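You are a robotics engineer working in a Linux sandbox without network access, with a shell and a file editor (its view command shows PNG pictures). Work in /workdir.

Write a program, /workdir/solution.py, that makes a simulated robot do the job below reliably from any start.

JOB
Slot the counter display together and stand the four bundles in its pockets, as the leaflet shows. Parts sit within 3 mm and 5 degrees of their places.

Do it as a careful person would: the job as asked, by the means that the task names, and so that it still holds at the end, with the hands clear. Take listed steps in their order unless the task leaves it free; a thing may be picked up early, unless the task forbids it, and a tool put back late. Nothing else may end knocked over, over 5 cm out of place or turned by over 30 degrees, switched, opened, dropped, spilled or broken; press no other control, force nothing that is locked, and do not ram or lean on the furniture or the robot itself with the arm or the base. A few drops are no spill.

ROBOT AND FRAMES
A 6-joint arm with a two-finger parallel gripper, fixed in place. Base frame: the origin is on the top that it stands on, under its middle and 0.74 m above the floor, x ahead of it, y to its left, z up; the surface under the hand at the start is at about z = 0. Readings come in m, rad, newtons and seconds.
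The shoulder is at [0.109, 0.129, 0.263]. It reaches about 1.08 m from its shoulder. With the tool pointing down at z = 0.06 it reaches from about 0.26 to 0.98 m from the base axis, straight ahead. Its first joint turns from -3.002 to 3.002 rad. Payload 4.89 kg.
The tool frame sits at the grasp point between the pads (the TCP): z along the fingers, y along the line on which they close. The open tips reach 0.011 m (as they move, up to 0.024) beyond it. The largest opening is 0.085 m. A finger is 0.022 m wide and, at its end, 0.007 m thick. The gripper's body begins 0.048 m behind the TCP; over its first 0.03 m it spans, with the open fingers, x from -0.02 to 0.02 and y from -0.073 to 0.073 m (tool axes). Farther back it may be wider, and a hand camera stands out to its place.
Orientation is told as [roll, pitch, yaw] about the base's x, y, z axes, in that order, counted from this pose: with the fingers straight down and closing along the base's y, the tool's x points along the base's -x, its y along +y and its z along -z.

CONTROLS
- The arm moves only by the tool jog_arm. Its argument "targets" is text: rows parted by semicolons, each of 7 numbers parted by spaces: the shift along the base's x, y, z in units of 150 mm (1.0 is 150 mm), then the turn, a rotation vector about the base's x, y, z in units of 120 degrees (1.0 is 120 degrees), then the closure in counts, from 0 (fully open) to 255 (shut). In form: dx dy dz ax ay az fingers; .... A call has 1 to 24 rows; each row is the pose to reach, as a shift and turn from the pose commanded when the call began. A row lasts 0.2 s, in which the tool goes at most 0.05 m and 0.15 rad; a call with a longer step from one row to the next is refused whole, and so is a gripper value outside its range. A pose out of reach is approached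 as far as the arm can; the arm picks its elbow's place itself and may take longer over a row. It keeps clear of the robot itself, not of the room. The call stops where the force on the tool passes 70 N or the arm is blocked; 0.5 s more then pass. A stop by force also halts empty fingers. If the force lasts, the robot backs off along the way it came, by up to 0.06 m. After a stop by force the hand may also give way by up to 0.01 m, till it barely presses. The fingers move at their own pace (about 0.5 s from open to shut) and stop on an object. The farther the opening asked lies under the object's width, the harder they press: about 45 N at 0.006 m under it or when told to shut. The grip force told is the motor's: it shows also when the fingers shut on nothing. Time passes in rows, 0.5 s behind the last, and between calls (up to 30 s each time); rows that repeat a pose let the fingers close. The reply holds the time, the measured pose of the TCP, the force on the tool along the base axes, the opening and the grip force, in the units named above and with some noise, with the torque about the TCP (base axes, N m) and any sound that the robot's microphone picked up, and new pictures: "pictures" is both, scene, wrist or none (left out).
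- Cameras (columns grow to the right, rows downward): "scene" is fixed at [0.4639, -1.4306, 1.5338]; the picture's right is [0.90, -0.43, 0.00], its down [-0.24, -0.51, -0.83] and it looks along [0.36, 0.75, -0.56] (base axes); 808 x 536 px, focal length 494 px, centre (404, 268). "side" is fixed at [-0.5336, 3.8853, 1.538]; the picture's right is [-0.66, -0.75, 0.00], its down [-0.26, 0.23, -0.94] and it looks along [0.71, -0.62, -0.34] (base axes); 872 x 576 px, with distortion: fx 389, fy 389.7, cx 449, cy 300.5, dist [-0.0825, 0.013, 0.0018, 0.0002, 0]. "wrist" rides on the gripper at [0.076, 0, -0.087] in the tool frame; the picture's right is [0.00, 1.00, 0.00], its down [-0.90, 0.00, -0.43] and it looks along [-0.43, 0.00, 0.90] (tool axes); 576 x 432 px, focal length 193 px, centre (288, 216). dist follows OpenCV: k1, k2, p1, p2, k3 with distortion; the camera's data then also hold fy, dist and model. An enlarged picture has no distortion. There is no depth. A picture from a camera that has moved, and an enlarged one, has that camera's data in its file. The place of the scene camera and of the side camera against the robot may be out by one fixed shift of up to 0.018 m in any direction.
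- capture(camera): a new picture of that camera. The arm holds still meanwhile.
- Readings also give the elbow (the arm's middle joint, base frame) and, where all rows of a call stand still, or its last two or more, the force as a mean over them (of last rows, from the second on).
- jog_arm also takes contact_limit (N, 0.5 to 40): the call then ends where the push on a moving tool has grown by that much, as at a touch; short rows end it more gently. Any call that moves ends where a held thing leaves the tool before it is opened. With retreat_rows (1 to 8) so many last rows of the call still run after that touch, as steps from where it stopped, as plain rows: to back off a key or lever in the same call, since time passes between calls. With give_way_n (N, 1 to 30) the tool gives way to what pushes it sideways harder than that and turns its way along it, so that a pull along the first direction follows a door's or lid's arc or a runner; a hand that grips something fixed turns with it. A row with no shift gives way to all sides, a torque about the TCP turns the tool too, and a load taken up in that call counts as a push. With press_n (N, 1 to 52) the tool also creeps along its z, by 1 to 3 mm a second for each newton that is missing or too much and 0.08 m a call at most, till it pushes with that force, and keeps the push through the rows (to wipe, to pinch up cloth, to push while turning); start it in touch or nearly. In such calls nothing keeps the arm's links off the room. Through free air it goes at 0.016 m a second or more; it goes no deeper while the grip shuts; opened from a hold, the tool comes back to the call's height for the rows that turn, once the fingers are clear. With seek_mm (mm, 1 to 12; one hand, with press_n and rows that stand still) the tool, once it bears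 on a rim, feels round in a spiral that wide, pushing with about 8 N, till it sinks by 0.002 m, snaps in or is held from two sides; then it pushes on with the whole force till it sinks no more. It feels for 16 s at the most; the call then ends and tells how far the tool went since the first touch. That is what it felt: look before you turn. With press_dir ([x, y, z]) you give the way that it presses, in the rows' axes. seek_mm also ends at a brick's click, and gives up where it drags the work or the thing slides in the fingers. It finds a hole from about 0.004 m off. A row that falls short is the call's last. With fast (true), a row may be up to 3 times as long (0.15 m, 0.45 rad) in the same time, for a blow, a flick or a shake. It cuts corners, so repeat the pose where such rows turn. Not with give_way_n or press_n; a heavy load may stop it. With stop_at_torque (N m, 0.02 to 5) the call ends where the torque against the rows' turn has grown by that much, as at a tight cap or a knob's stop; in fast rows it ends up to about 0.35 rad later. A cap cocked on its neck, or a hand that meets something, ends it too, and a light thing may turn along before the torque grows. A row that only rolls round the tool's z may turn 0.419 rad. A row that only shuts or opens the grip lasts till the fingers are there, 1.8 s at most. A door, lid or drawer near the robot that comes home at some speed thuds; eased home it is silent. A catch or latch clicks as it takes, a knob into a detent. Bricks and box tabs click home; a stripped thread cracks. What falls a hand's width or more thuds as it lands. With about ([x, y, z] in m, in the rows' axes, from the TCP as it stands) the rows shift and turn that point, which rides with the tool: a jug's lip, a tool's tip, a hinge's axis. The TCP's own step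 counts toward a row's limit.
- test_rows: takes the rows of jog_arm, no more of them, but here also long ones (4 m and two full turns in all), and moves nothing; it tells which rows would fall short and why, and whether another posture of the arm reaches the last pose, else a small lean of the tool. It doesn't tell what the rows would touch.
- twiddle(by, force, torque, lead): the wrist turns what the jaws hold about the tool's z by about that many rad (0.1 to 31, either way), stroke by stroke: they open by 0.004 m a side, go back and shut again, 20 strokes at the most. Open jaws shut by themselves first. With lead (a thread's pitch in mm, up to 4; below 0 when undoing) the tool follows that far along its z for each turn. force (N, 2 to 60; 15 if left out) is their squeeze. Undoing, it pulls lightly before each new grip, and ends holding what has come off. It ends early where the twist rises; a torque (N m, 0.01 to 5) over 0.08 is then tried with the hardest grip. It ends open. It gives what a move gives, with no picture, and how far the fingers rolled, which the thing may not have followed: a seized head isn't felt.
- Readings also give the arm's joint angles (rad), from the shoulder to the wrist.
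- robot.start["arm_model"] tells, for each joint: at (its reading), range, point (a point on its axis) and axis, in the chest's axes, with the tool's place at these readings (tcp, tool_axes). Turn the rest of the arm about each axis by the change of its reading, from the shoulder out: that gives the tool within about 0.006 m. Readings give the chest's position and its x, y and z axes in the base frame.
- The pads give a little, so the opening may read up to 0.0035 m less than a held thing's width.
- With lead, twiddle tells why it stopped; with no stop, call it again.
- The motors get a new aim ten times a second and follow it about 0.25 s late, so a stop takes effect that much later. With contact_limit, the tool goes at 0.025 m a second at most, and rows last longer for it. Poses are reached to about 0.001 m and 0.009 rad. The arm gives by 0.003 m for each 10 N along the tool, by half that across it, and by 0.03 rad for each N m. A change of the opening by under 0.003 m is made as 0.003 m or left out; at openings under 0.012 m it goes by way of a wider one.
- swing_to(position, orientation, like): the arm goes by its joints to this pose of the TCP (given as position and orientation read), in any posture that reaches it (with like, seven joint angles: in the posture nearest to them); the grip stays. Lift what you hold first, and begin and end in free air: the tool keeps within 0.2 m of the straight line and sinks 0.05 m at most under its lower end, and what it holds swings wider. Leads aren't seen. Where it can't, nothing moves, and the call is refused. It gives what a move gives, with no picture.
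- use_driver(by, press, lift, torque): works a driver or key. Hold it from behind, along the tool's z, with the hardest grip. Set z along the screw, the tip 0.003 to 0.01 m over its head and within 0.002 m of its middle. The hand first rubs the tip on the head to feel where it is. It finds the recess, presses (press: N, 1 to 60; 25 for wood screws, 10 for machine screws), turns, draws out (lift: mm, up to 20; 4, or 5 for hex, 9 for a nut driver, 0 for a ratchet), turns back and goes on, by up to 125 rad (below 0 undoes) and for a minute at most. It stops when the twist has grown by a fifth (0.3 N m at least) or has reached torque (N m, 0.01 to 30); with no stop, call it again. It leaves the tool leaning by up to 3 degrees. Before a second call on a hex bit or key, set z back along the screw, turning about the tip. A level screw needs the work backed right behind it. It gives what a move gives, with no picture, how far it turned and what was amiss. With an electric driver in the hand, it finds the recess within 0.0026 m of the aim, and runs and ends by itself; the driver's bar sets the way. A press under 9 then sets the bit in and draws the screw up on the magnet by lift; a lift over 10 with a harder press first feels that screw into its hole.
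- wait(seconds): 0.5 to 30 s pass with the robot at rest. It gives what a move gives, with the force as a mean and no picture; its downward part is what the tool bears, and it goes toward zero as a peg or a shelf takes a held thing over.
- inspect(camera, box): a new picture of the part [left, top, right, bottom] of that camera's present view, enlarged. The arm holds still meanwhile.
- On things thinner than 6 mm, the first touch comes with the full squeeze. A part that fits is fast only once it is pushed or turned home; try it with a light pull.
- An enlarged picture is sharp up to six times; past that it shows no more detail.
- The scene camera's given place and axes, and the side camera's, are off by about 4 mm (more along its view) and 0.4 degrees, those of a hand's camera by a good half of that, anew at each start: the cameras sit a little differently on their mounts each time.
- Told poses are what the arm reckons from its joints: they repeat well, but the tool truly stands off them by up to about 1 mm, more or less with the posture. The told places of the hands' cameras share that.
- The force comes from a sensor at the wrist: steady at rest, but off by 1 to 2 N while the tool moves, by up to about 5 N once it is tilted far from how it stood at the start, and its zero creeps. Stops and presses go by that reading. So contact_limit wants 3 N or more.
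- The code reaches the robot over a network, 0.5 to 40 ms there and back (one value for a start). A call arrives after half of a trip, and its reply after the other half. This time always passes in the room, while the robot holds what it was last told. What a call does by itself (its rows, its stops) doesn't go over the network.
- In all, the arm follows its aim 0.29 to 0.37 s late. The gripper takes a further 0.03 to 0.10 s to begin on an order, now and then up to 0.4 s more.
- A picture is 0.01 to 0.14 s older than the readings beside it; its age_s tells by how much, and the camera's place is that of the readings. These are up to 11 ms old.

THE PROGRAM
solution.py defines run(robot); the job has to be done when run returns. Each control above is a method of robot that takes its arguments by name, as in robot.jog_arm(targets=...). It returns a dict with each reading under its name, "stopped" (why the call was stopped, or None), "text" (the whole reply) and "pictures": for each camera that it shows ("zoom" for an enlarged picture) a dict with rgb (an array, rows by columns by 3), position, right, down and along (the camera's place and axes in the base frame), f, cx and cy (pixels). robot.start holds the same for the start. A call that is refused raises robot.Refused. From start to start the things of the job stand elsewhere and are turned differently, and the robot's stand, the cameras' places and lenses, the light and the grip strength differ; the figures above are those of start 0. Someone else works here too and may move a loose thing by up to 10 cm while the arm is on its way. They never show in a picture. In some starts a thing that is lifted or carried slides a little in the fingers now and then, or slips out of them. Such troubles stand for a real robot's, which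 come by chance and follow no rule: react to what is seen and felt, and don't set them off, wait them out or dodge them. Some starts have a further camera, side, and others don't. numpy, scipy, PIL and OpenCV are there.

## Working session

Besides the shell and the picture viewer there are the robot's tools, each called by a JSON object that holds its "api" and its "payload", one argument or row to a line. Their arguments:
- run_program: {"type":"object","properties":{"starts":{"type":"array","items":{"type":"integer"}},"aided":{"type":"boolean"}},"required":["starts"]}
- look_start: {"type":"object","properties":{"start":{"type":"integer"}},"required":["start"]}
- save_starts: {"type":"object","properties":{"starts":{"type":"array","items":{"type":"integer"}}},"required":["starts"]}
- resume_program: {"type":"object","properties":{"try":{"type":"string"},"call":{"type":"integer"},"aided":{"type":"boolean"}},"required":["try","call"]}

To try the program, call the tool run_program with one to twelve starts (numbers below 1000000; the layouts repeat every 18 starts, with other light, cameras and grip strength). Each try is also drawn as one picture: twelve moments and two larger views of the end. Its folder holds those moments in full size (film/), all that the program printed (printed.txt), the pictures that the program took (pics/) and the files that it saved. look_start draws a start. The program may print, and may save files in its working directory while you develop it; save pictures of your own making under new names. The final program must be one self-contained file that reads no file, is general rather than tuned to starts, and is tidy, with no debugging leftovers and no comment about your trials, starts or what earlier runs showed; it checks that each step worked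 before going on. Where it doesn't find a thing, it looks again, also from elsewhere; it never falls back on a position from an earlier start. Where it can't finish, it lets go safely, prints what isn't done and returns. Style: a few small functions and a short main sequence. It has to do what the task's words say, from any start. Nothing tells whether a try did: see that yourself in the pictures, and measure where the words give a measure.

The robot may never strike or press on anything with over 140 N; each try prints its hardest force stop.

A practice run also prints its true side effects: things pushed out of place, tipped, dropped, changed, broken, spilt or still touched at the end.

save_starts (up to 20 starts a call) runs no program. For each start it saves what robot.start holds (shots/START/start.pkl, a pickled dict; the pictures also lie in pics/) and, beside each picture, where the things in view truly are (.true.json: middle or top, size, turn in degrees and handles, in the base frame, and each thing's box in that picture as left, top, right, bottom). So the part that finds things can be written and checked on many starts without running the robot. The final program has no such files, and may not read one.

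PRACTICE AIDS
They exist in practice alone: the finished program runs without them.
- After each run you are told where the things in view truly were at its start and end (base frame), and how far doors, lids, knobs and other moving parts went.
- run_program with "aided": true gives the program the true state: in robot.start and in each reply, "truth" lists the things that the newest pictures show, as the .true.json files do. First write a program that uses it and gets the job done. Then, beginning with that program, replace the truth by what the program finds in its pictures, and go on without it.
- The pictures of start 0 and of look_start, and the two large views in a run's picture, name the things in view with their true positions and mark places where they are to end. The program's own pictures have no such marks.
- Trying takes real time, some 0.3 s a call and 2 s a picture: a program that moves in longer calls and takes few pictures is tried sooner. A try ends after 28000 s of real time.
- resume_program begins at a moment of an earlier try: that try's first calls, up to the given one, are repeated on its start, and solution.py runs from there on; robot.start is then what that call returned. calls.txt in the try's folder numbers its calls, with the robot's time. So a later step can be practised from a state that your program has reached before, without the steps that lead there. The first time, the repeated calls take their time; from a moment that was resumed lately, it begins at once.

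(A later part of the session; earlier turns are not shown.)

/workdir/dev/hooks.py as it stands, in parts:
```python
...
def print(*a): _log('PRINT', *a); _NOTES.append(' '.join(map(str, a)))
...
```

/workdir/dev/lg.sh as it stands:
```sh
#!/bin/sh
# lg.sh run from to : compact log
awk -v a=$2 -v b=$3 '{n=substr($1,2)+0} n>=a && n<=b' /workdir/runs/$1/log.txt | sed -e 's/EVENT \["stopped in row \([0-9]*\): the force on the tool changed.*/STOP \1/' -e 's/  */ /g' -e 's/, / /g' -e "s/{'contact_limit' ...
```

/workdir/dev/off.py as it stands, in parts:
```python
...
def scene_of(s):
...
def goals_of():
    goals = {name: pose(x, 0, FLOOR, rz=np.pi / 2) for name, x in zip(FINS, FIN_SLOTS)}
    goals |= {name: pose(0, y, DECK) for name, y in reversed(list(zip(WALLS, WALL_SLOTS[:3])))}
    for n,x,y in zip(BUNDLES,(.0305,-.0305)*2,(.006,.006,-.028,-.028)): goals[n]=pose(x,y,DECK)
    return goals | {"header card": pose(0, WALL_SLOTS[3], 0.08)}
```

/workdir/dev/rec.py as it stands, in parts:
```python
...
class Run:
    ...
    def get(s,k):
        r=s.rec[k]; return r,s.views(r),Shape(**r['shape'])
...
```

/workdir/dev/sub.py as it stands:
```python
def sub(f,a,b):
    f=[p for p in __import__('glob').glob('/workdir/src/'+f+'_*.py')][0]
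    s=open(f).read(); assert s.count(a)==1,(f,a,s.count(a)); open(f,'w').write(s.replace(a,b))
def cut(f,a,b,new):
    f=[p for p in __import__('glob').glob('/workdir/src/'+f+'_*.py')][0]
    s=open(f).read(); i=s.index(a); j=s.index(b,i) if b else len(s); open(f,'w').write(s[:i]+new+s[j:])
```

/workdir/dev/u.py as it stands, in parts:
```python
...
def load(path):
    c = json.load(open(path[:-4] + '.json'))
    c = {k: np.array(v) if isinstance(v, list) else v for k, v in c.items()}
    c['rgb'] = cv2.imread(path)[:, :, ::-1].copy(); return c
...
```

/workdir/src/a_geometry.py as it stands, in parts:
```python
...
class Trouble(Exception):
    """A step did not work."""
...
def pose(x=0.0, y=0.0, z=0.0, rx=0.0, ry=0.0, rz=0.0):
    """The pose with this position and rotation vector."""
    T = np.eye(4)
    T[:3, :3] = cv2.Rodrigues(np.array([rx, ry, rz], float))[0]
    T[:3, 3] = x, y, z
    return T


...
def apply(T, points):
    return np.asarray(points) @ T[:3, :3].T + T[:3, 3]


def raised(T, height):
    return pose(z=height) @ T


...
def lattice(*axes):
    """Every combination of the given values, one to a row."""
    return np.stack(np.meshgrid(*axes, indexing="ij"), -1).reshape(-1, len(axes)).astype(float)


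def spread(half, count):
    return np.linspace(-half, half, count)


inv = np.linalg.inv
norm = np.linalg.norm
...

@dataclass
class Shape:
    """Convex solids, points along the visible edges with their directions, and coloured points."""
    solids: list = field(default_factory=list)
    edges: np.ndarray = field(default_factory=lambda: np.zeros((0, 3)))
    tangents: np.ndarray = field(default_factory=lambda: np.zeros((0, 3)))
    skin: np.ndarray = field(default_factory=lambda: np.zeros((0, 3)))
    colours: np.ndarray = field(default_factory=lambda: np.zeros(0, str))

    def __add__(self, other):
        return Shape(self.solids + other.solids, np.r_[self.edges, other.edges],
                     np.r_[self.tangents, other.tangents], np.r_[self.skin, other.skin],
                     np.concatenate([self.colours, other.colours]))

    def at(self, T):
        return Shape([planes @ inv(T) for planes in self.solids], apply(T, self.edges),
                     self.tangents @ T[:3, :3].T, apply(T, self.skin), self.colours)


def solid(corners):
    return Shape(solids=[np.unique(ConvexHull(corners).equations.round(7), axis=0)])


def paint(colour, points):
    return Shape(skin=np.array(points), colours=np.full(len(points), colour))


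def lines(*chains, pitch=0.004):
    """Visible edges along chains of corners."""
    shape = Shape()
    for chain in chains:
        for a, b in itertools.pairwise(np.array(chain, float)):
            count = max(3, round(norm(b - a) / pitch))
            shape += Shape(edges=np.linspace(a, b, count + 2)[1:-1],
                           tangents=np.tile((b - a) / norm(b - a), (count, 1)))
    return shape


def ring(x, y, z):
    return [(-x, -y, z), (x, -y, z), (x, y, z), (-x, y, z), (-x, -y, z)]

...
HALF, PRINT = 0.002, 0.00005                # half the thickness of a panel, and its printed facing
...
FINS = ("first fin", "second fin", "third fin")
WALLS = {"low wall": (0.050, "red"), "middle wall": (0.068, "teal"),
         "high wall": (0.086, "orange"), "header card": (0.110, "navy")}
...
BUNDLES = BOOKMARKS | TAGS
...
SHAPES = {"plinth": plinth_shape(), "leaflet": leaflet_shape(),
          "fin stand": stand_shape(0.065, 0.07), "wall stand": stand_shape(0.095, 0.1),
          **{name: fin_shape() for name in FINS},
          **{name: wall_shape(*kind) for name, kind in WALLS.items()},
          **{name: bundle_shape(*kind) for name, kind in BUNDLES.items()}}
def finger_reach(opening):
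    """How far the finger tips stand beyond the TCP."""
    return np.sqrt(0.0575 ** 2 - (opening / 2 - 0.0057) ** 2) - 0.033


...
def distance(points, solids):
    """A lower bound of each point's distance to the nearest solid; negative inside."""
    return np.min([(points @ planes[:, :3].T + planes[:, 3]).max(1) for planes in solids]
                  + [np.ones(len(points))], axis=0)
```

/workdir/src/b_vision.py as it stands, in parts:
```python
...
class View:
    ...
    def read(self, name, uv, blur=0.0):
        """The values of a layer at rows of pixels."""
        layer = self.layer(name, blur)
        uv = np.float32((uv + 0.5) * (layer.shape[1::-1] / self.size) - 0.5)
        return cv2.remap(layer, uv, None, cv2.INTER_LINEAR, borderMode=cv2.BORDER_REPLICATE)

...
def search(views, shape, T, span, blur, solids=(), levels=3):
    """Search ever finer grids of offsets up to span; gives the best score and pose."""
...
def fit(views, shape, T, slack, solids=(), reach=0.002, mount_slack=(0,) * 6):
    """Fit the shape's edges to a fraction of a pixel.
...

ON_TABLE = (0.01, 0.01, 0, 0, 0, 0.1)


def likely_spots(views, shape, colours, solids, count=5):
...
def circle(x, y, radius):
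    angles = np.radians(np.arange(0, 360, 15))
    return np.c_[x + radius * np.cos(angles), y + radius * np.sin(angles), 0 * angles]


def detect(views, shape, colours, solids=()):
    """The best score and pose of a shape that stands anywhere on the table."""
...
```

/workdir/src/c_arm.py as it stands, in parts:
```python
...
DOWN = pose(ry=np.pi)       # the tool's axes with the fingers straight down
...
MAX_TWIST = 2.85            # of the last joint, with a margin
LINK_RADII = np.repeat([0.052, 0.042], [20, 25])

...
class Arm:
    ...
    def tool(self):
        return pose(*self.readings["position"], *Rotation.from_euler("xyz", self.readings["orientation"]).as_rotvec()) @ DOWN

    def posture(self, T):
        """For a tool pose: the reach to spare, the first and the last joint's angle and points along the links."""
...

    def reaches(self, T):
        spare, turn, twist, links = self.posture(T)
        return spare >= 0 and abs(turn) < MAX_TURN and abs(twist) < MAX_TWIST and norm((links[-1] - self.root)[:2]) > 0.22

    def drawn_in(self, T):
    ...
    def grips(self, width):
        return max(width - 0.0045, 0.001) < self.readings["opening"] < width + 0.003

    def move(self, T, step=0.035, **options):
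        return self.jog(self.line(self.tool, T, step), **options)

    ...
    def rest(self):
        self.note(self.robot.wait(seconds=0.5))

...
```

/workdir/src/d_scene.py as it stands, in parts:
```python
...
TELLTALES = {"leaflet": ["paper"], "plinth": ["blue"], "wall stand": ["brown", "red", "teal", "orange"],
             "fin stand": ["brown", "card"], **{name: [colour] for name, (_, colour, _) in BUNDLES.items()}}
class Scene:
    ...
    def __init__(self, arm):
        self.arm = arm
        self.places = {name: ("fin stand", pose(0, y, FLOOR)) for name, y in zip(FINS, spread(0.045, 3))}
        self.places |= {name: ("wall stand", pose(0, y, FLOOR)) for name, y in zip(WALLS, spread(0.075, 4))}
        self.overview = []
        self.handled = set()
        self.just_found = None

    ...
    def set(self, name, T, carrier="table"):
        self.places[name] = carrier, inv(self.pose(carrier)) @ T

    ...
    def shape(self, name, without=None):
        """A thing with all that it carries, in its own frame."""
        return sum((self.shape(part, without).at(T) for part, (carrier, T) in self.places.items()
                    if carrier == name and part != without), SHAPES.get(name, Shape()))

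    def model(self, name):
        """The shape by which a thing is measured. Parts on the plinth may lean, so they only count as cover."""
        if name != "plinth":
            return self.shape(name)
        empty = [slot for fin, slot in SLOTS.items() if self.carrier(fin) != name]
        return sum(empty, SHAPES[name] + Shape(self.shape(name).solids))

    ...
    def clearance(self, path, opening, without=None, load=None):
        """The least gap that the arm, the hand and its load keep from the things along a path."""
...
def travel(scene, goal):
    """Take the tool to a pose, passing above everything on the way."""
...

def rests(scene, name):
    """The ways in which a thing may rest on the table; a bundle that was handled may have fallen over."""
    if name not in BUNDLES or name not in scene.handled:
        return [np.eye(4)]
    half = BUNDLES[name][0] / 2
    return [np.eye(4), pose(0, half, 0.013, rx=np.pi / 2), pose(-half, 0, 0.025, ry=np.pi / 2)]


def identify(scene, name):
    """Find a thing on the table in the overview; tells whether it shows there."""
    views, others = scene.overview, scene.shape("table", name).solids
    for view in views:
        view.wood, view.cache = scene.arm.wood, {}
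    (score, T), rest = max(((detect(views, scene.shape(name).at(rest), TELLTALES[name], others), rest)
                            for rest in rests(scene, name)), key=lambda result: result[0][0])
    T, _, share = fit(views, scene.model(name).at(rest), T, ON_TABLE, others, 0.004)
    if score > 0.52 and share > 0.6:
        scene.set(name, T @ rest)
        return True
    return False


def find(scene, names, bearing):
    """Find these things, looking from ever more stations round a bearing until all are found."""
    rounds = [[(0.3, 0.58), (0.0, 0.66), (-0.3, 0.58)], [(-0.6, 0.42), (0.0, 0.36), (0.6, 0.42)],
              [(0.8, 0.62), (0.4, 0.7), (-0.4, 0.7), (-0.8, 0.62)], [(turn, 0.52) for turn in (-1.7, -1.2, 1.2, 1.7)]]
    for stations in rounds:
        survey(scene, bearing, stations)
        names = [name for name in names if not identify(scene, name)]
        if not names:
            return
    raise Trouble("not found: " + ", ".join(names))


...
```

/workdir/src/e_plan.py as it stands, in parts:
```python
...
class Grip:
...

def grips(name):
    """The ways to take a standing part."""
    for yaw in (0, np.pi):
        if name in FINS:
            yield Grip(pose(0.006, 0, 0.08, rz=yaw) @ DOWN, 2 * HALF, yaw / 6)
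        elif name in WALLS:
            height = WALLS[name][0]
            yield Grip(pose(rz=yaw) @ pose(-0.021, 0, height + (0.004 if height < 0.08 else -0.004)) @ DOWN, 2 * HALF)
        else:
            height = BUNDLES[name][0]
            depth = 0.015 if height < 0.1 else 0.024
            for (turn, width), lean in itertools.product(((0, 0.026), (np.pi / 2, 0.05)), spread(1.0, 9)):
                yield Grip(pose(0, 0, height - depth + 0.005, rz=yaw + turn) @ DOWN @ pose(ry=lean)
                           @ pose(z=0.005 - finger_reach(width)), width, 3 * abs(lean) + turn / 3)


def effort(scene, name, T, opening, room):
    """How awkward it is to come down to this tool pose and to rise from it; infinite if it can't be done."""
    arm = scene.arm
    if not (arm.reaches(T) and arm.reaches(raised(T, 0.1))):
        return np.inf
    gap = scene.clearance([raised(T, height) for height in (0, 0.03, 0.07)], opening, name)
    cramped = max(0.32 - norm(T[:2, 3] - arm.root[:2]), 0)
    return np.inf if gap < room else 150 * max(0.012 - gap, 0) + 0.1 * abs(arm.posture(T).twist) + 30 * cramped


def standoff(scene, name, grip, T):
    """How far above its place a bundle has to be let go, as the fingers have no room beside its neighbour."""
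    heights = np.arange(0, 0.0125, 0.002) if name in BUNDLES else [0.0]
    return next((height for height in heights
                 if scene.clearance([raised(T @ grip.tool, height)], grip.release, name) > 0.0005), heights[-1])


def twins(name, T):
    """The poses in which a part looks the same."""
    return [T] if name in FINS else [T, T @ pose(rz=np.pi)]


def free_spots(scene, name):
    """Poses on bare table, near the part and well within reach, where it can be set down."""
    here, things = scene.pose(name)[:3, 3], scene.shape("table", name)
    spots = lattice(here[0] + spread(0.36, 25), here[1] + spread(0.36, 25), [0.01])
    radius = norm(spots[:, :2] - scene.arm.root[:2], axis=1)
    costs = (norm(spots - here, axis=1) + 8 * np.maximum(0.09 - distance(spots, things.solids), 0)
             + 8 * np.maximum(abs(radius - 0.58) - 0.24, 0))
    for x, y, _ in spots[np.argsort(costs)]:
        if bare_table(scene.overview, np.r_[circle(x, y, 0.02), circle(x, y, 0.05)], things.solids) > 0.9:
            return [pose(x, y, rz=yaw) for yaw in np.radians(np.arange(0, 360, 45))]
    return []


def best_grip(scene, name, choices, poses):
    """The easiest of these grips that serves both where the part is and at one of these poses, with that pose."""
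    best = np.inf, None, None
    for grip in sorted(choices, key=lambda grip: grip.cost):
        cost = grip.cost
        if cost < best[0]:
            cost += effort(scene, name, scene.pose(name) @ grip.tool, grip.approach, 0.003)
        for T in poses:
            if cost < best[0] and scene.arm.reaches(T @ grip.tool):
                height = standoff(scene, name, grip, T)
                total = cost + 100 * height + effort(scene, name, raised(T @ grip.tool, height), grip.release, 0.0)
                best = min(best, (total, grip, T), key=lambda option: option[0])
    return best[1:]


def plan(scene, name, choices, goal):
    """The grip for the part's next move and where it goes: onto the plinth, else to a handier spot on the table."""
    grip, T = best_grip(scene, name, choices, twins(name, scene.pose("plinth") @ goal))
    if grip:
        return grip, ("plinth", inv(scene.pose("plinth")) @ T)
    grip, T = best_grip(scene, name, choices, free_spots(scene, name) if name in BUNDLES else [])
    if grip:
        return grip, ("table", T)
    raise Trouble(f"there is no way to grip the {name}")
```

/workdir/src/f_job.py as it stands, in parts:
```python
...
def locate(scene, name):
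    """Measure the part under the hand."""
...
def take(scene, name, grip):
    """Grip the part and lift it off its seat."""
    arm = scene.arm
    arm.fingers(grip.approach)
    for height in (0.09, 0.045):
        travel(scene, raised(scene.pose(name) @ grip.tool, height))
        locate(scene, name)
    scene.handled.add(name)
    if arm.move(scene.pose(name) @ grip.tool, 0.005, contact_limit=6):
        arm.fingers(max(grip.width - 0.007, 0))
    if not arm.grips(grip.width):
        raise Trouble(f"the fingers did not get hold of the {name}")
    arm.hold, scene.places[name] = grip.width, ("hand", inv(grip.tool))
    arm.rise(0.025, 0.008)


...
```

```bash
cd /workdir && cat dev/t3.py; cat > dev/t11.py <<'E'
import sys; sys.argv=['x']
exec(open('dev/off.py').read())
sc=scene_of(2); G=goals_of(); name='pink tags'
for n in list(G)[:8]: sc.places[n]='plinth',G[n]
sc.handled.add(name)
sc.set(name,pose(.39341,-.71492,rz=0)@rests(sc,name)[1])
print(sc.arm.root, {k:sc.pose(k)[:2,3] for k in TELLTALES if k in sc.places})
for g in grips(name):
    T=sc.pose(name)@g.tool
    if T[2,2]>-.3: continue
    p=sc.arm.posture(T)
    print(g.width,round(g.cost,2),T[:3,2],T[:3,0],'spare %.3f turn %.2f twist %.2f'%p[:3],sc.arm.reaches(T),sc.arm.reaches(raised(T,.1)),'clear %.4f'%sc.clearance([T],g.approach,name))
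E
python3 dev/t11.py
```

```text
exec(open('dev/off.py').read())
for s in range(18):
    sc=scene_of(s); G=goals_of(); out=[]; t0=time.time()
    for n,g in G.items():
        try: sc.pose(n)
        except KeyError: out.append('?'); sc.places[n]=('plinth',g); continue
        grip,T=best_grip(sc,n,list(grips(n)),twins(n,sc.pose('plinth')@g))
        out.append('NONE' if grip is None else '.' if n not in BUNDLES else '%d/%d/%d'%(grip.width*1000,np.degrees(np.arccos(-grip.tool[2,2])),1000*standoff(sc,n,grip,T)))
        sc.places[n]=('plinth',g)
    print(s,*out,'%.0fs'%(time.time()-t0))
[0.06  0.    0.263] {'leaflet': array([ 0.332, -0.166]), 'plinth': array([ 0.472, -0.453]), 'wall stand': array([ 0.684, -0.226]), 'fin stand': array([ 0.28 , -0.555]), 'purple bookmarks': array([ 0.5  , -0.467]), 'green bookmarks': array([ 0.452, -0.429]), 'pink tags': array([ 0.393, -0.675]), 'yellow tags': array([ 0.337, -0.775])}
0.05 2.02 [-0.     0.878 -0.479] [-0.    -0.479 -0.878] spare -0.165 turn -1.37 twist -3.04 False False clear -0.0387
0.05 2.77 [-0.     0.732 -0.682] [-0.    -0.682 -0.732] spare -0.109 turn -1.36 twist -3.00 False False clear -0.0435
0.05 3.52 [-0.     0.54  -0.841] [-0.    -0.841 -0.54 ] spare -0.046 turn -1.35 twist -2.96 False False clear -0.0428
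0.05 3.52 [-0.     0.54  -0.841] [0.    0.841 0.54 ] spare -0.046 turn -1.35 twist 0.18 False False clear -0.0428
0.05 2.77 [-0.     0.732 -0.682] [0.    0.682 0.732] spare -0.109 turn -1.36 twist 0.14 False False clear -0.0435
0.05 2.02 [-0.     0.878 -0.479] [0.    0.479 0.878] spare -0.165 turn -1.37 twist 0.10 False False clear -0.0387
```

```bash
cd /workdir && dev/lg.sh 017_start40 326 338 200 | grep -v "wait"; for r in runs/01[3-7]*; do echo $(basename $r) $(grep -E "GRIP.* 0.0(26|5) |TROUBLE" $r/log.txt | sed -e 's/.*GRIP.*\] 0.0\([0-9]*\) .*/\1/' -e 's/.*TROUBLE [a-z_]* \(.\{20\}\).*/(\1)/' | tr '\n' ' ' | cut -c1-200); done
```

```text
[326] . jog_arm 10 cl6 [0.4983 -0.7885 0.0883] [0.002 -0.246 -1.077] F [-0.2 0.0 0.9] [0.05 -0.02 0.02] o 0.044 0.0 
[327] . jog_arm 3 [0.4982 -0.7884 0.0886] [0.002 -0.246 -1.077] F [-0.1 -0.7 0.5] [0.11 0.0 0.01] o 0.0259 42.7 
[328] . jog_arm 4 [0.4983 -0.7883 0.1132] [0.002 -0.246 -1.077] F [-0.6 -0.3 -0.6] [0.06 -0.09 0.01] o 0.0259 43.5 
[328] TRUTH gift tag bundle (0.501 -0.792 0.065) 118.0 0
[328] > put pink tags table
[329] . jog_arm 11 [0.4719 -0.6995 0.2535] [-0.003 -0.246 -1.572] F [-0.1 -0.3 -0.6] [0.07 -0.03 0.0] o 0.0259 42.3 
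[329] TRUTH gift tag bundle (0.472 -0.703 0.205) 90.0 0
[330] TRUTH gift tag bundle (0.472 -0.704 0.205) 90.0 0
[331] fit#203 best_fit None score 0.00 share 0.91 pose [ 472.08 -699.63 253.01 -179.9 14.82 89.89] d [ 0.07 0.08 0.38 -0. -0.72 0.04]
[331] fit#204 best_fit None score 0.00 share 1.00 pose [ 472.09 -700.12 253.22 -179.89 14.01 89.92] d [-0.46 0.09 3.3 0. 0.08 0.01]
[331] HELD pink tags [-0.46 0.09 0.3 0. 0.08 0.01]
[332] . jog_arm 10 [0.4711 -0.6984 0.1166] [0.0 -0.253 -1.572] F [-0.2 0.0 -0.3] [0.03 -0.03 0.02] o 0.0259 43.0 
[332] TRUTH gift tag bundle (0.471 -0.703 0.068) 90.0 0
[334] fit#205 best_fit None score 0.00 share 0.97 pose [ 471.47 -698.85 116.36 179.98 14.37 89.84] d [-0.49 0.47 0.27 -0. 0.01 0.08]
[334] HELD pink tags [-0.49 0.47 0.27 -0. 0.01 0.08]
[334] > lower pink tags 0.011
[334] > lower pink tags 0.011
[335] . jog_arm 6 cl5 [0.471 -0.6985 0.0999] [0.0 -0.251 -1.572] F [-0.8 0.0 -0.2] [0.03 -0.13 0.04] o 0.0259 42.8 
[335] TRUTH gift tag bundle (0.471 -0.703 0.052) 90.0 0
[336] . jog_arm 12 cl4 [0.4712 -0.6987 0.0886] [0.0 -0.251 -1.572] F [-0.1 0.3 0.9] [0.01 -0.02 0.03] o 0.0259 42.4 STOP 9
[336] TRUTH gift tag bundle (0.471 -0.703 0.04) 90.0 0
[337] . jog_arm 3 [0.4712 -0.6987 0.0885] [0.0 -0.251 -1.572] F [0.0 0.2 0.6] [0.0 -0.01 0.02] o 0.03 0.0 
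[338] . jog_arm 6 [0.471 -0.6985 0.1487] [0.0 -0.251 -1.572] F [-0.2 -0.1 0.1] [0.02 -0.03 0.01] o 0.03 0.0 
[338] > plan pink tags
[338] GRIP [ -0. -0. 86.16 -180. 0. -90. ] 0.05 plinth
[338] > take pink tags
013_start18 (the low wall is not )
013_start19 (the hand camera coul)
013_start22
013_start23 (the hand camera coul)
013_start24
013_start25 (the pink tags is not)
013_start26
013_start27
013_start28
013_start29
014_start17
014_start18 26 26 5 5
014_start19
014_start23 26 26 5 5
014_start24 26 26 5 5
014_start25 26 26 26 5 5
015_start19
016_start17 (the wall stand had t) 26 26 5 5
016_start19 5 5 26 5 5
016_start30 (the middle wall does) (not found: wall stan) (not found: wall stan) (not found: wall stan) (not found: wall stan) (the fingers did not ) (the fingers did not ) (not found: wall stan) (the fingers did
016_start31 26 26 5 5
016_start33 26 26 5 5
016_start34 26 26 5 (the part slipped out) 5 5
017_start30 (the part slipped out) 26 26 5 5
017_start34 26 26 5 5
017_start36 26 26 5 (the part slipped out) (there is no way to g)
017_start38 26 26 5 (the part slipped out) (there is no way to g)
017_start39 (the part slipped out) 26 26 26 5 5
017_start40 26 26 26 5 (the part slipped out) (there is no way to g)
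```

```bash
cd /workdir && cp -r src dev/src_017 && python3 - <<'E'
exec(open('dev/sub.py').read())
cut('e','def grips(name):','def standoff','''def grips(name):
    """The ways to take a part: by its top or, for a bundle that has fallen over, across its middle."""
    for yaw in (0, np.pi):
        if name in FINS:
            yield Grip(pose(0.006, 0, 0.08, rz=yaw) @ DOWN, 2 * HALF, yaw / 6)
        elif name in WALLS:
            height = WALLS[name][0]
            yield Grip(pose(rz=yaw) @ pose(-0.021, 0, height + (0.004 if height < 0.08 else -0.004)) @ DOWN, 2 * HALF)
        else:
            height = BUNDLES[name][0]
            holds = [(height - 0.019, lean) for lean in spread(1.0, 9)] + [(height / 2, lean) for lean in spread(np.pi / 2, 2)]
            for (turn, width), (z, lean) in itertools.product(((0, 0.026), (np.pi / 2, 0.05)), holds):
                bite = 0.005 if z > height / 2 else 0.009
                yield Grip(pose(0, 0, z, rz=yaw + turn) @ DOWN @ pose(ry=lean) @ pose(z=bite - finger_reach(width)),
                           width, 3 * abs(lean) + turn / 3)


def effort(scene, name, T, opening, room):
    """How awkward it is to come to this tool pose and to rise from it; infinite if it can't be done."""
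    arm = scene.arm
    if not all(map(arm.reaches, [T, raised(T, 0.1), T @ pose(z=-0.09)])):
        return np.inf
    gap = scene.clearance([T, raised(T, 0.03), raised(T, 0.07), T @ pose(z=-0.045), T @ pose(z=-0.09)], opening, name)
    cramped = max(0.32 - norm(T[:2, 3] - arm.root[:2]), 0)
    return np.inf if gap < room else 150 * max(0.012 - gap, 0) + 0.1 * abs(arm.posture(T).twist) + 30 * cramped


''')
cut('e','def plan(','', '''def destinations(scene, name, choices, goal):
    """Where a part may go next, best first: onto the plinth, upright onto the table, or lying more handily."""
    yield "plinth", twins(name, scene.pose("plinth") @ goal)
    if name in BUNDLES:
        spots = free_spots(scene, name)
        yield "table", spots
        by_top = [grip for grip in choices if grip.tool[2, 2] < -0.5]
        yield "table", [T @ rest for T, rest in itertools.product(spots, lying(name))
                        if any(effort(scene, name, T @ rest @ grip.tool, grip.approach, 0.003) < 2 for grip in by_top)]


def plan(scene, name, choices, goal):
    """The grip for the part's next move and where it goes."""
    for carrier, poses in destinations(scene, name, choices, goal):
        grip, T = best_grip(scene, name, choices, poses)
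        if grip:
            return grip, (carrier, inv(scene.pose(carrier)) @ T)
    raise Trouble(f"there is no way to grip the {name}")


''')
cut('d','def rests(','def identify','''def lying(name):
    """The poses of a bundle that has fallen onto its face or onto its narrow side."""
    half = BUNDLES[name][0] / 2
    return [pose(0, half, 0.013, rx=np.pi / 2), pose(-half, 0, 0.025, ry=np.pi / 2)]


def rests(scene, name):
    return [np.eye(4)] + (lying(name) if name in BUNDLES and name in scene.handled else [])


''')
sub('c','''    def reaches(self, T):
''','''    def reaches(self, T):
        if T[2, 2] > -np.cos(MAX_LEAN):
            return False
''')
sub('c','''LINK_RADII =''','''MAX_LEAN = 1.1              # of the tool, from straight down
LINK_RADII =''')
sub('f','''    for height in (0.09, 0.045):
        travel(scene, raised(scene.pose(name) @ grip.tool, height))
        locate(scene, name)
''','''    travel(scene, scene.pose(name) @ grip.tool @ pose(z=-0.09))
    locate(scene, name)
    arm.move(scene.pose(name) @ grip.tool @ pose(z=-0.045), 0.025)
    arm.rest()
    locate(scene, name)
''')
E
cat > dev/t11.py <<'E'
# plan recovery for random lying poses
import sys; A=sys.argv[1:]; sys.argv=['x']
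exec(open('dev/off.py').read())
bare_table=lambda *a: 1.0
rng=np.random.default_rng(int(A[0]))
for s in range(int(A[1]),int(A[2])):
    for name in ('pink tags','purple bookmarks'):
        sc=scene_of(s); G=goals_of()
        if name not in sc.places: continue
        for n in list(G)[:list(G).index(name)]: sc.places[n]='plinth',G[n]
        here=sc.pose(name)[:2,3]
        while True:
            T=pose(*(here+rng.normal(0,.05,2)),rz=rng.uniform(-3.14,3.14))@lying(name)[int(rng.random()<.3)]
            if distance(apply(T,SHAPES[name].edges),sc.shape('table',name).solids).min()>0.0005: break
        sc.set(name,T); out=[]; t0=time.time()
        gap=distance(apply(T,SHAPES[name].edges),sc.shape('table',name).solids).min()
        for k in range(5):
            try: g,pl=plan(sc,name,list(grips(name)),G[name])
            except Trouble: out.append('NONE'); break
            a=sc.pose(name)@g.tool; sc.places[name]=pl; b=sc.pose(name)@g.tool
            out.append('%d: %d%s>%d%s %s'%(g.width*1000,np.degrees(np.arccos(min(1,-a[2,2]))),'^v'[int(a[2,0]<0)],np.degrees(np.arccos(min(1,-b[2,2]))),'^v'[int(b[2,0]<0)],pl[0][0]+('%d'%(1000*standoff(sc,name,g,sc.pose(name))))))
            if pl[0]=='plinth': break
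        print(s,name[:4],'r%.2f gap%d'%(norm(T[:2,3]-sc.arm.root[:2]),gap*1000),' | '.join(out),'%.0fs'%(time.time()-t0),flush=True)
E
nproc; (python3 dev/t11.py 0 0 6 & python3 dev/t11.py 1 6 12 & python3 dev/t11.py 2 12 18 & wait) | sort -n
```

```text
2
0 pink r0.95 gap57 26: 61^>28v t0 | 50: 0v>0v p6 3s
0 purp r0.96 gap21 50: 32v>57^ p0 0s
1 pink r0.91 gap62 26: 32v>57^ t0 | 50: 0v>0v p6 3s
1 purp r0.91 gap62 NONE 0s
2 pink r0.79 gap60 26: 0v>0v t0 | 26: 47^>42v t0 | 50: 0v>0v p6 4s
2 purp r0.80 gap25 50: 32v>57^ p0 0s
3 pink r0.76 gap48 50: 0v>0v t0 | 50: 47^>42v p4 1s
3 purp r0.83 gap6 50: 0v>0v t0 | 50: 32^>57v p0 1s
4 pink r0.95 gap96 50: 47^>42v p4 1s
4 purp r0.69 gap8 50: 0v>0v t0 | 50: 32^>57v p0 1s
5 pink r0.94 gap74 NONE 0s
5 purp r0.59 gap43 NONE 1s
6 pink r0.87 gap57 50: 0v>0v t0 | 50: 61^>28v p2 2s
6 purp r0.63 gap36 50: 0v>0v t0 | 50: 32^>57v p0 1s
7 pink r0.85 gap71 26: 0v>0v t0 | 26: 32^>57v t0 | 50: 0v>0v p6 4s
7 purp r0.63 gap13 NONE 1s
8 pink r0.85 gap4 NONE 1s
8 purp r0.79 gap28 50: 32^>57v p0 0s
9 pink r0.91 gap63 50: 0v>0v t0 | 50: 32^>32^ t0 | 50: 32v>57^ t0 | 50: 0v>0v p6 6s
9 purp r0.90 gap73 50: 0v>0v t0 | 50: 47^>42v p0 1s
10 pink r0.87 gap92 26: 47v>42^ t0 | 50: 0v>0v p6 2s
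10 purp r0.80 gap21 50: 0v>0v t0 | 50: 32v>57^ p0 1s
11 pink r0.84 gap69 26: 0v>0v t0 | 26: 32v>57^ t0 | 50: 0v>0v p6 2s
11 purp r0.51 gap16 50: 0v>0v t0 | 50: 47^>42v p0 1s
12 pink r0.89 gap116 26: 61^>28v t0 | 50: 0v>0v p6 3s
12 purp r0.83 gap31 26: 0v>0v t0 | 26: 47^>42v p2 1s
13 pink r0.83 gap72 26: 47^>42v t0 | 50: 0v>0v p6 4s
13 purp r0.82 gap84 50: 0v>0v t0 | 50: 32^>57v t0 | 26: 0v>0v p0 1s
14 pink r0.85 gap102 26: 0v>0v t0 | 26: 32^>57v t0 | 50: 0v>0v p6 4s
14 purp r0.89 gap23 50: 0v>0v t0 | 50: 32^>57v t0 | 26: 0v>0v p0 1s
15 pink r0.63 gap4 NONE 1s
15 purp r0.92 gap128 NONE 1s
16 pink r0.86 gap52 50: 0v>0v t0 | 50: 47^>42v p4 1s
16 purp r0.86 gap39 50: 47^>42v p0 0s
17 pink r0.41 gap8 NONE 1s
17 purp r0.81 gap9 26: 47^>42v p2 0s
```

```bash
cd /workdir && cat dev/rec.py dev/u.py; python3 - <<'E'
import json,glob
d=json.load(open(glob.glob('shots/0/pics/*scene*.true.json')[0]))
for t in (d if isinstance(d,list) else d.get('things',d)): print(t)
E
```

```text
exec(open('dev/off.py').read())
import re
K=np.r_[1000,1000,1000,57.3,57.3,57.3]
class Run:
    def __init__(s,name):
        s.d='runs/'+name; s.rec=pickle.load(open(s.d+'/rec.pkl','rb'))
        calls=[int(l.split()[0]) for l in open(s.d+'/calls.txt') if l[0].isdigit() and l.split()[-1]=='inspect']
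        pics=sorted(glob.glob(s.d+'/pics/*zoom.png'),key=lambda p:int(p.split('/')[-1].split('_')[0]))
        if len(calls)!=len(pics): print('pics',len(pics),'calls',len(calls))
        s.pic=dict(zip(calls,pics))
    def views(s,r):
        out=[]
        for v in r['views']:
            V=View(u.load(s.pic[v['n']]),np.eye(4),v['wood'],v['hand']); V.camera=v['camera']; V.tool=v['tool']; out.append(V)
        return out
    def get(s,k):
        r=s.rec[k]; return r,s.views(r),Shape(**r['shape'])
def draw(V,shape,T,solids=(),up=1,col=(255,0,0),im=None):
    if im is None: im=cv2.resize(V.rgb,None,fx=up,fy=up,interpolation=cv2.INTER_CUBIC)
    P=shape.at(T); seen=V.sees(P.edges,P.solids+list(solids))
    for p in (V.pixels(P.edges[seen])+.5)*up-.5: cv2.circle(im,tuple((p*16).round().astype(int)),20,col,-1,cv2.LINE_AA,4)
    return im
if __name__=='__main__' and len(sys.argv)>2 and sys.argv[0].endswith('rec.py'):
    R=Run(sys.argv[1]); ims=[]
    for k in map(int,sys.argv[2:]):
        r,V,sh=R.get(k); ims+=[draw(v,sh,r['out'][0],r['solids']) for v in V]
    u.grid(ims,min(len(ims),2 if len(ims)<5 else 3),'v/a.png',None if len(ims)<5 else (480,360))
import json, glob, cv2, numpy as np, pickle, os
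from scipy.spatial.transform import Rotation as Rot
def load(path):
    c = json.load(open(path[:-4] + '.json'))
    c = {k: np.array(v) if isinstance(v, list) else v for k, v in c.items()}
    c['rgb'] = cv2.imread(path)[:, :, ::-1].copy(); return c
def proj(c, P):
    d = np.asarray(P) - c['position']; z = d @ c['along']
    return np.stack([c['cx'] + c['f'] * (d @ c['right']) / z, c['cy'] + c['f'] * (d @ c['down']) / z], -1)
def rz(a): return Rot.from_rotvec([0, 0, a]).as_matrix()
def grid(ims, n, path, size=None):
    if size: ims = [cv2.resize(i, size, interpolation=cv2.INTER_AREA) for i in ims]
    h = max(i.shape[0] for i in ims); w = max(i.shape[1] for i in ims)
    rows = -(-len(ims) // n); out = np.zeros((rows * h, n * w, 3), np.uint8)
    for k, i in enumerate(ims): out[k // n * h:k // n * h + i.shape[0], k % n * w:k % n * w + i.shape[1]] = i
    cv2.imwrite(path, out[:, :, ::-1])
def rect(c, o, ex, ey, w, h, res):
    u, v = np.meshgrid(np.arange(int(w / res)) + .5, np.arange(int(h / res)) + .5)
    P = np.array(o) + u[..., None] * res * np.array(ex) + v[..., None] * res * np.array(ey)
    uv = proj(c, P).astype(np.float32) - .5
    return cv2.remap(c['rgb'], uv[..., 0], uv[..., 1], cv2.INTER_CUBIC)
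{'name': 'display plinth', 'centre': [0.536, -0.051, 0.014], 'size': [0.18, 0.146, 0.028], 'yaw': -169.0, 'tilt': 0, 'foot_top_z': [0.0, 0.028], 'box': [235, 384, 295, 435]}
{'name': 'side fin', 'centre': [0.838, -0.133, 0.069], 'size': [0.12, 0.004, 0.118], 'yaw': -95.0, 'tilt': 0, 'foot_top_z': [0.01, 0.128], 'box': [341, 376, 351, 408]}
{'name': 'side fin', 'centre': [0.794, -0.129, 0.069], 'size': [0.12, 0.004, 0.118], 'yaw': -95.0, 'tilt': 0, 'foot_top_z': [0.01, 0.128], 'box': [330, 379, 339, 411]}
{'name': 'side fin', 'centre': [0.749, -0.125, 0.069], 'size': [0.12, 0.004, 0.118], 'yaw': -95.0, 'tilt': 0, 'foot_top_z': [0.01, 0.128], 'box': [319, 382, 328, 415]}
{'name': 'low wall', 'centre': [0.323, -0.095, 0.035], 'size': [0.17, 0.004, 0.05], 'yaw': 179.0, 'tilt': 0, 'foot_top_z': [0.01, 0.06], 'box': [181, 421, 232, 444]}
{'name': 'middle wall', 'centre': [0.323, -0.145, 0.044], 'size': [0.17, 0.004, 0.068], 'yaw': 179.0, 'tilt': 0, 'foot_top_z': [0.01, 0.078], 'box': [181, 428, 235, 453]}
{'name': 'high wall', 'centre': [0.322, -0.195, 0.053], 'size': [0.17, 0.004, 0.086], 'yaw': 179.0, 'tilt': 0, 'foot_top_z': [0.01, 0.096], 'box': [181, 435, 237, 460]}
{'name': 'header card', 'centre': [0.322, -0.245, 0.065], 'size': [0.17, 0.004, 0.11], 'yaw': 179.0, 'tilt': 0, 'foot_top_z': [0.01, 0.12], 'box': [180, 442, 240, 479]}
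{'name': 'gift tag bundle', 'centre': [0.959, -0.105, 0.04], 'size': [0.05, 0.026, 0.08], 'yaw': 153.0, 'tilt': 0, 'foot_top_z': [0.0, 0.08], 'box': [364, 368, 378, 386]}
{'name': 'gift tag bundle', 'centre': [0.846, -0.014, 0.04], 'size': [0.05, 0.026, 0.08], 'yaw': -120.0, 'tilt': 0, 'foot_top_z': [0.0, 0.08], 'box': [332, 360, 342, 383]}
{'name': 'bookmark bundle', 'centre': [0.927, -0.17, 0.058], 'size': [0.05, 0.026, 0.115], 'yaw': 164.0, 'tilt': 0, 'foot_top_z': [0.0, 0.115], 'box': [363, 374, 377, 401]}
{'name': 'bookmark bundle', 'centre': [0.718, 0.011, 0.058], 'size': [0.05, 0.026, 0.115], 'yaw': -35.0, 'tilt': 0, 'foot_top_z': [0.0, 0.115], 'box': [296, 361, 313, 387]}
{'name': 'panel stand', 'centre': [0.323, -0.17, 0.013], 'size': [0.19, 0.2, 0.026], 'yaw': 179.0, 'tilt': 0, 'foot_top_z': [0.0, 0.026], 'box': [180, 421, 245, 491]}
{'name': 'panel stand', 'centre': [0.794, -0.129, 0.013], 'size': [0.13, 0.14, 0.026], 'yaw': -95.0, 'tilt': 0, 'foot_top_z': [0.0, 0.026], 'box': [314, 381, 357, 420]}
```

View /workdir/runs/017_start36/film.png

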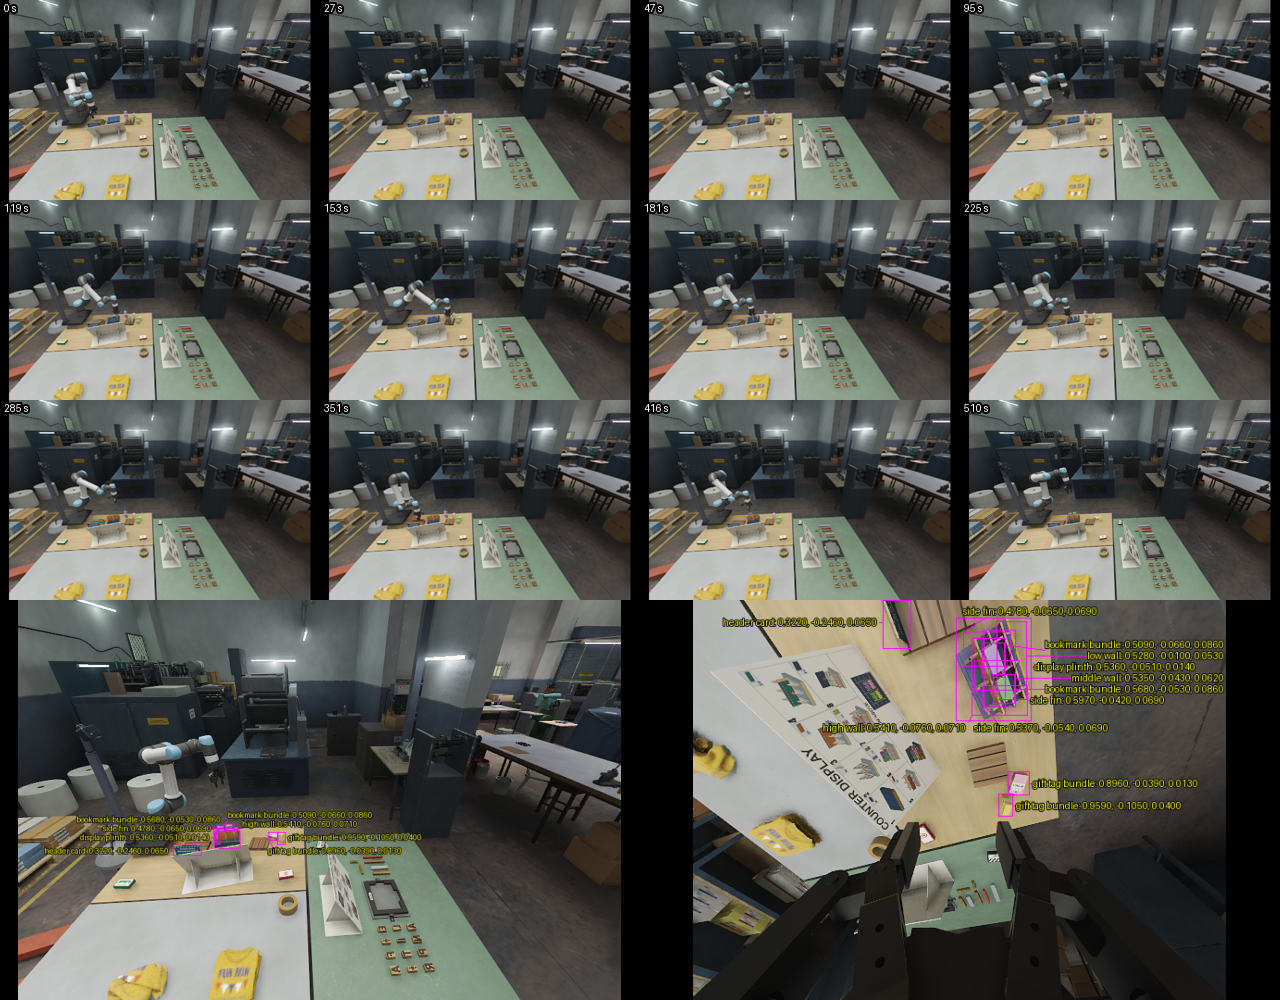

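```bash
cd /workdir && python3 - <<'E'
exec(open('dev/sub.py').read())
cut('e','@dataclass','def standoff','''@dataclass
class Grip:
    tool: np.ndarray    # the tool's pose in the part's frame
    width: float
    cost: float = 0.0
    roll: float = 0.0   # how far askew the fingers come to the part; shutting them sets it square

    @property
    def onset(self):
        tip = pose(z=finger_reach(self.width) - 0.005)
        return self.tool @ pose(z=-0.03 * abs(self.roll)) @ tip @ pose(rx=self.roll) @ inv(tip)

    @property
    def approach(self):
        return self.width + (0.016 if self.width > 0.01 else 0.012)

    @property
    def release(self):
        return self.width + (0.004 if self.width > 0.01 else 0.009)


def bundle_grips(height):
    """Grips at the top of a bundle and, for one that has fallen over, from the side."""
    top = [(height - 0.019, 0.005, lean, 0, 0) for lean in np.radians(spread(60, 9))]
    sides = [(height / 2 + shift, 0.009, side + lean, roll, 2 + 20 * abs(shift) + 8 * abs(roll))
             for shift, side, lean, roll in lattice(spread(height / 2 - 0.012, 3), spread(np.pi / 2, 2),
                                                    spread(0.6, 5), spread(0.3, 5))]
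    for yaw, (z, bite, lean, roll, cost) in itertools.product(range(4), top + sides):
        width = 0.05 if yaw % 2 else 0.026
        tool = pose(0, 0, z, rz=yaw * np.pi / 2) @ DOWN @ pose(ry=lean) @ pose(z=bite - finger_reach(width))
        yield Grip(tool, width, cost + 20 * width, roll)


def grips(name):
    """The ways to take a part."""
    if name in BUNDLES:
        return list(bundle_grips(BUNDLES[name][0]))
    if name in FINS:
        return [Grip(pose(0.006, 0, 0.08, rz=yaw) @ DOWN, 2 * HALF, yaw / 6) for yaw in (0, np.pi)]
    height = WALLS[name][0] + (0.004 if WALLS[name][0] < 0.08 else -0.004)
    return [Grip(pose(rz=yaw) @ pose(-0.021, 0, height) @ DOWN, 2 * HALF) for yaw in (0, np.pi)]


def effort(scene, name, T, opening, room):
    """How awkward it is to come to this tool pose and to rise from it; infinite if it can't be done."""
    arm, way = scene.arm, [T, raised(T, 0.03), raised(T, 0.07), T @ pose(z=-0.045), T @ pose(z=-0.09)]
    if not all(map(arm.reaches, way)):
        return np.inf
    gap = scene.clearance(way, opening, name)
    cramped = max(0.32 - norm(T[:2, 3] - arm.root[:2]), 0)
    lean = np.arccos(min(-T[2, 2], 1))
    strain = 0.1 * abs(arm.posture(T).twist) + 30 * cramped + 1.2 * lean + lean ** 2
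    return np.inf if gap < room else 150 * max(0.012 - gap, 0) + strain


''')
cut('e','def free_spots','def best_grip','''def free_spots(scene, name, count=3):
    """Poses on bare table, near the part and well within reach, where it can be set down."""
    here, things = scene.pose(name)[:3, 3], scene.shape("table", name)
    spots = lattice(here[0] + spread(0.36, 25), here[1] + spread(0.36, 25), [0.01])
    radius = norm(spots[:, :2] - scene.arm.root[:2], axis=1)
    costs = (norm(spots - here, axis=1) + 8 * np.maximum(0.09 - distance(spots, things.solids), 0)
             + 8 * np.maximum(abs(radius - 0.58) - 0.24, 0))
    chosen = []
    for spot in spots[np.argsort(costs), :2]:
        if len(chosen) < count and all(norm(spot - other) > 0.07 for other in chosen):
            if bare_table(scene.overview, np.r_[circle(*spot, 0.02), circle(*spot, 0.06)], things.solids) > 0.9:
                chosen.append(spot)
    return [pose(*spot, rz=yaw) for spot in chosen for yaw in np.radians(np.arange(0, 360, 45))]


''')
sub('e','scene.pose(name) @ grip.tool, grip.approach, 0.003)\n        for T','scene.pose(name) @ grip.onset, grip.approach, 0.002)\n        for T')
cut('e','def destinations(','', '''def options(scene, name, choices, goal):
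    """Where a part may go next, and with which grips: onto the plinth, else upright or lying onto a handier spot."""
    steep, top = ([grip for grip in choices if grip.tool[2, 2] < limit and not grip.roll] for limit in (-0.85, -0.45))
    yield "plinth", twins(name, scene.pose("plinth") @ goal), steep
    if name in BUNDLES:
        spots = free_spots(scene, name)
        yield "table", spots, top
        raising = [grip for grip in top if -0.75 < grip.tool[2, 2] < -0.65]
        yield "table", [T @ rest for T, rest in itertools.product(spots, lying(name)) if any(
            effort(scene, name, T @ rest @ grip.tool, grip.approach, 0.003) < np.inf for grip in raising)], choices


def plan(scene, name, choices, goal):
    """The grip for the part's next move and where it goes."""
    for carrier, poses, usable in options(scene, name, choices, goal):
        grip, T = best_grip(scene, name, usable, poses)
        if grip:
            return grip, (carrier, inv(scene.pose(carrier)) @ T)
    raise Trouble(f"there is no way to grip the {name}")


''')
sub('f','travel(scene, scene.pose(name) @ grip.tool @ pose(z=-0.09))','travel(scene, scene.pose(name) @ grip.onset @ pose(z=-0.09))')
sub('f','arm.move(scene.pose(name) @ grip.tool @ pose(z=-0.045), 0.025)','arm.move(scene.pose(name) @ grip.onset @ pose(z=-0.045), 0.025)')
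sub('f','if arm.move(scene.pose(name) @ grip.tool, 0.005','if arm.move(scene.pose(name) @ grip.onset, 0.005')
E
sed -i "s/a=sc.pose(name)@g.tool;/a=sc.pose(name)@g.onset;/; s/out.append('%d: /out.append(('R' if g.roll else '')+'%d: /" dev/t11.py
(python3 dev/t11.py 0 0 6 & python3 dev/t11.py 1 6 12 & python3 dev/t11.py 2 12 18 & wait) | sort -n
```

```text
0 pink r0.95 gap57 26: 45^>45v t0 | 50: 0v>0v p6 5s
0 purp r0.96 gap21 50: 30v>59^ t0 | 26: 0v>0v p0 1s
1 pink r0.91 gap62 26: 30v>59^ t0 | 50: 0v>0v p6 5s
1 purp r0.91 gap62 26: 17v>17v t0 | 26: 45^>45v t0 | 26: 0v>0v p0 2s
2 pink r0.79 gap60 26: 0v>0v t0 | 26: 45^>45v t0 | 50: 0v>0v p6 7s
2 purp r0.80 gap25 50: 30^>59v t0 | 26: 0v>0v p0 2s
3 pink r0.76 gap48 50: 0v>0v t0 | 50: 45^>45v t0 | 50: 0v>0v p6 7s
3 purp r0.83 gap6 50: 0v>0v t0 | 50: 30v>59^ t0 | 26: 0v>0v p0 2s
4 pink r0.95 gap96 50: 30v>59^ t0 | 50: 0v>0v p6 5s
4 purp r0.69 gap8 50: 0v>0v t0 | 50: 29^>59v t0 | 26: 0v>0v p0 3s
5 pink r0.94 gap74 R50: 19v>17v t0 | 50: 30v>59^ t0 | 50: 0v>0v p6 4s
5 purp r0.59 gap43 50: 0v>0v t0 | 50: 59^>30v p0 1s
6 pink r0.87 gap57 50: 34v>55^ t0 | 50: 0v>0v p6 5s
6 purp r0.63 gap36 50: 34v>55^ t2 | 26: 0v>0v p0 2s
7 pink r0.85 gap71 26: 0v>0v t0 | 26: 45^>45v t0 | 50: 0v>0v p6 7s
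7 purp r0.63 gap13 50: 29^>59v t0 | 26: 0v>0v p0 1s
8 pink r0.85 gap4 26: 0v>0v t0 | 26: 30v>59^ t0 | 50: 0v>0v p6 4s
8 purp r0.79 gap28 50: 30v>59^ t0 | 26: 0v>0v p0 1s
9 pink r0.91 gap63 50: 30v>59^ t0 | 50: 0v>0v p6 4s
9 purp r0.90 gap73 50: 29^>59v t0 | 26: 0v>0v p0 2s
10 pink r0.87 gap92 26: 45v>44^ t0 | 50: 0v>0v p6 3s
10 purp r0.80 gap21 50: 34^>55v t0 | 26: 0v>0v p0 2s
11 pink r0.84 gap69 26: 0v>0v t0 | 26: 45v>44^ t0 | 50: 0v>0v p6 3s
11 purp r0.51 gap16 50: 34^>55v t0 | 26: 0v>0v p0 3s
12 pink r0.89 gap116 26: 45v>44^ t0 | 50: 0v>0v p6 4s
12 purp r0.83 gap31 26: 0v>0v t0 | 26: 30v>59^ t0 | 26: 0v>0v p0 5s
13 pink r0.83 gap72 26: 45^>45v t0 | 50: 0v>0v p6 5s
13 purp r0.82 gap84 50: 0v>0v t0 | 50: 59^>30v p0 1s
14 pink r0.85 gap102 26: 0v>0v t0 | 26: 45^>45v t0 | 50: 0v>0v p6 9s
14 purp r0.89 gap23 50: 0v>0v t0 | 50: 29^>59v t0 | 26: 0v>0v p0 4s
15 pink r0.63 gap4 R50: 17v>0v t0 | 50: 29^>59v t0 | 50: 29^>29^ p2 5s
15 purp r0.92 gap128 NONE 1s
16 pink r0.86 gap52 50: 0v>0v t0 | 50: 29^>59v t0 | 50: 0v>0v p6 5s
16 purp r0.86 gap39 50: 29^>59v t0 | 26: 0v>0v p0 1s
17 pink r0.41 gap8 R50: 17v>0v t0 | 50: 29^>59v t0 | 50: 0v>0v p6 7s
17 purp r0.81 gap9 26: 30v>59^ t0 | 26: 0v>0v p0 1s
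```

```bash
cd /workdir && python3 - <<'E'
exec(open('dev/sub.py').read())
cut('d','def lying(','def find(','''def lying(name, pitch=0.0, roll=0.0):
    """The pose of a bundle that has fallen over, with its middle over the origin and its lowest corner on the table."""
    T = pose(rx=np.pi / 2 - pitch) @ pose(z=-BUNDLES[name][0] / 2, rz=roll)
    return raised(T, -apply(T, SHAPES[name].edges)[:, 2].min())


def rests(scene, name):
    """The ways in which a thing may rest. After a fall a bundle may lie on the table, on a stand or against it."""
    if name not in BUNDLES or not scene.upset:
        return [np.eye(4)]
    slants = np.r_[lattice(spread(1.2, 9), [0, np.pi / 2]), lattice([0], [-1.05, -0.5, 0.5, 1.05])]
    return ([np.eye(4)] + [lying(name, *slant) for slant in slants]
            + [raised(lying(name, 0, roll), 0.026) for roll in (0, np.pi / 2)])


def upright(T):
    return T[2, 2] > 0.999


def identify(scene, name):
    """Find a thing on the table in the overview; tells whether it shows there."""
    views, others = scene.overview, scene.shape("table", name).solids
    for view in views:
        view.wood, view.cache = scene.arm.wood, {}
    found = [(score, T @ rest) for rest in rests(scene, name)
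             for score, T in [detect(views, scene.shape(name).at(rest), TELLTALES[name], others)]]
    best = 0.0, None
    for _, T in sorted(found, key=lambda result: -result[0])[:6]:
        T, _, share = fit(views, scene.model(name), T, ON_TABLE if upright(T) else ANYHOW, others, 0.004)
        score, _ = search(views, scene.shape(name), T, (0,) * 6, 0.0005, others, 1)
        if score > 0.52 and share > 0.6:
            best = max(best, (score + share, T), key=lambda result: result[0])
    if best[0]:
        scene.set(name, best[1])
    return best[0] > 0


''')
sub('b','ON_TABLE = (0.01, 0.01, 0, 0, 0, 0.1)\n','ON_TABLE = (0.01, 0.01, 0, 0, 0, 0.1)\nANYHOW = (0.004, 0.004, 0.004, 0.05, 0.05, 0.05)\n')
sub('d','self.handled = set()','self.upset = False      # whether something has fallen')
sub('f','    scene.handled.add(name)\n','')
E
grep -n "identify.*score" runs/01[67]*/log.txt | awk '{for(i=1;i<=NF;i++) if($i=="score"){n=""; for(j=4;j<i;j++) n=n" "$j; print n, $(i+1), $(i+3)}}' | sort | awk '{k=$1$2; if($2~/^0/)k=$1; s=$(NF-1); h=$NF; if(!(k in mn)||s<mn[k])mn[k]=s; if(s>mx[k])mx[k]=s; if(!(k in mh)||h<mh[k])mh[k]=h} END{for(k in mn) print k,mn[k],mx[k],mh[k]}'
```

```text
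greenbookmarks 0.72 0.81 0.89
wallstand 0.18 0.79 0.26
plinth 0.87 0.91 0.80
leaflet 0.72 0.80 0.70
finstand 0.69 0.77 0.81
pinktags 0.58 0.82 0.84
yellowtags 0.54 0.74 0.73
purplebookmarks 0.68 0.80 0.89
```

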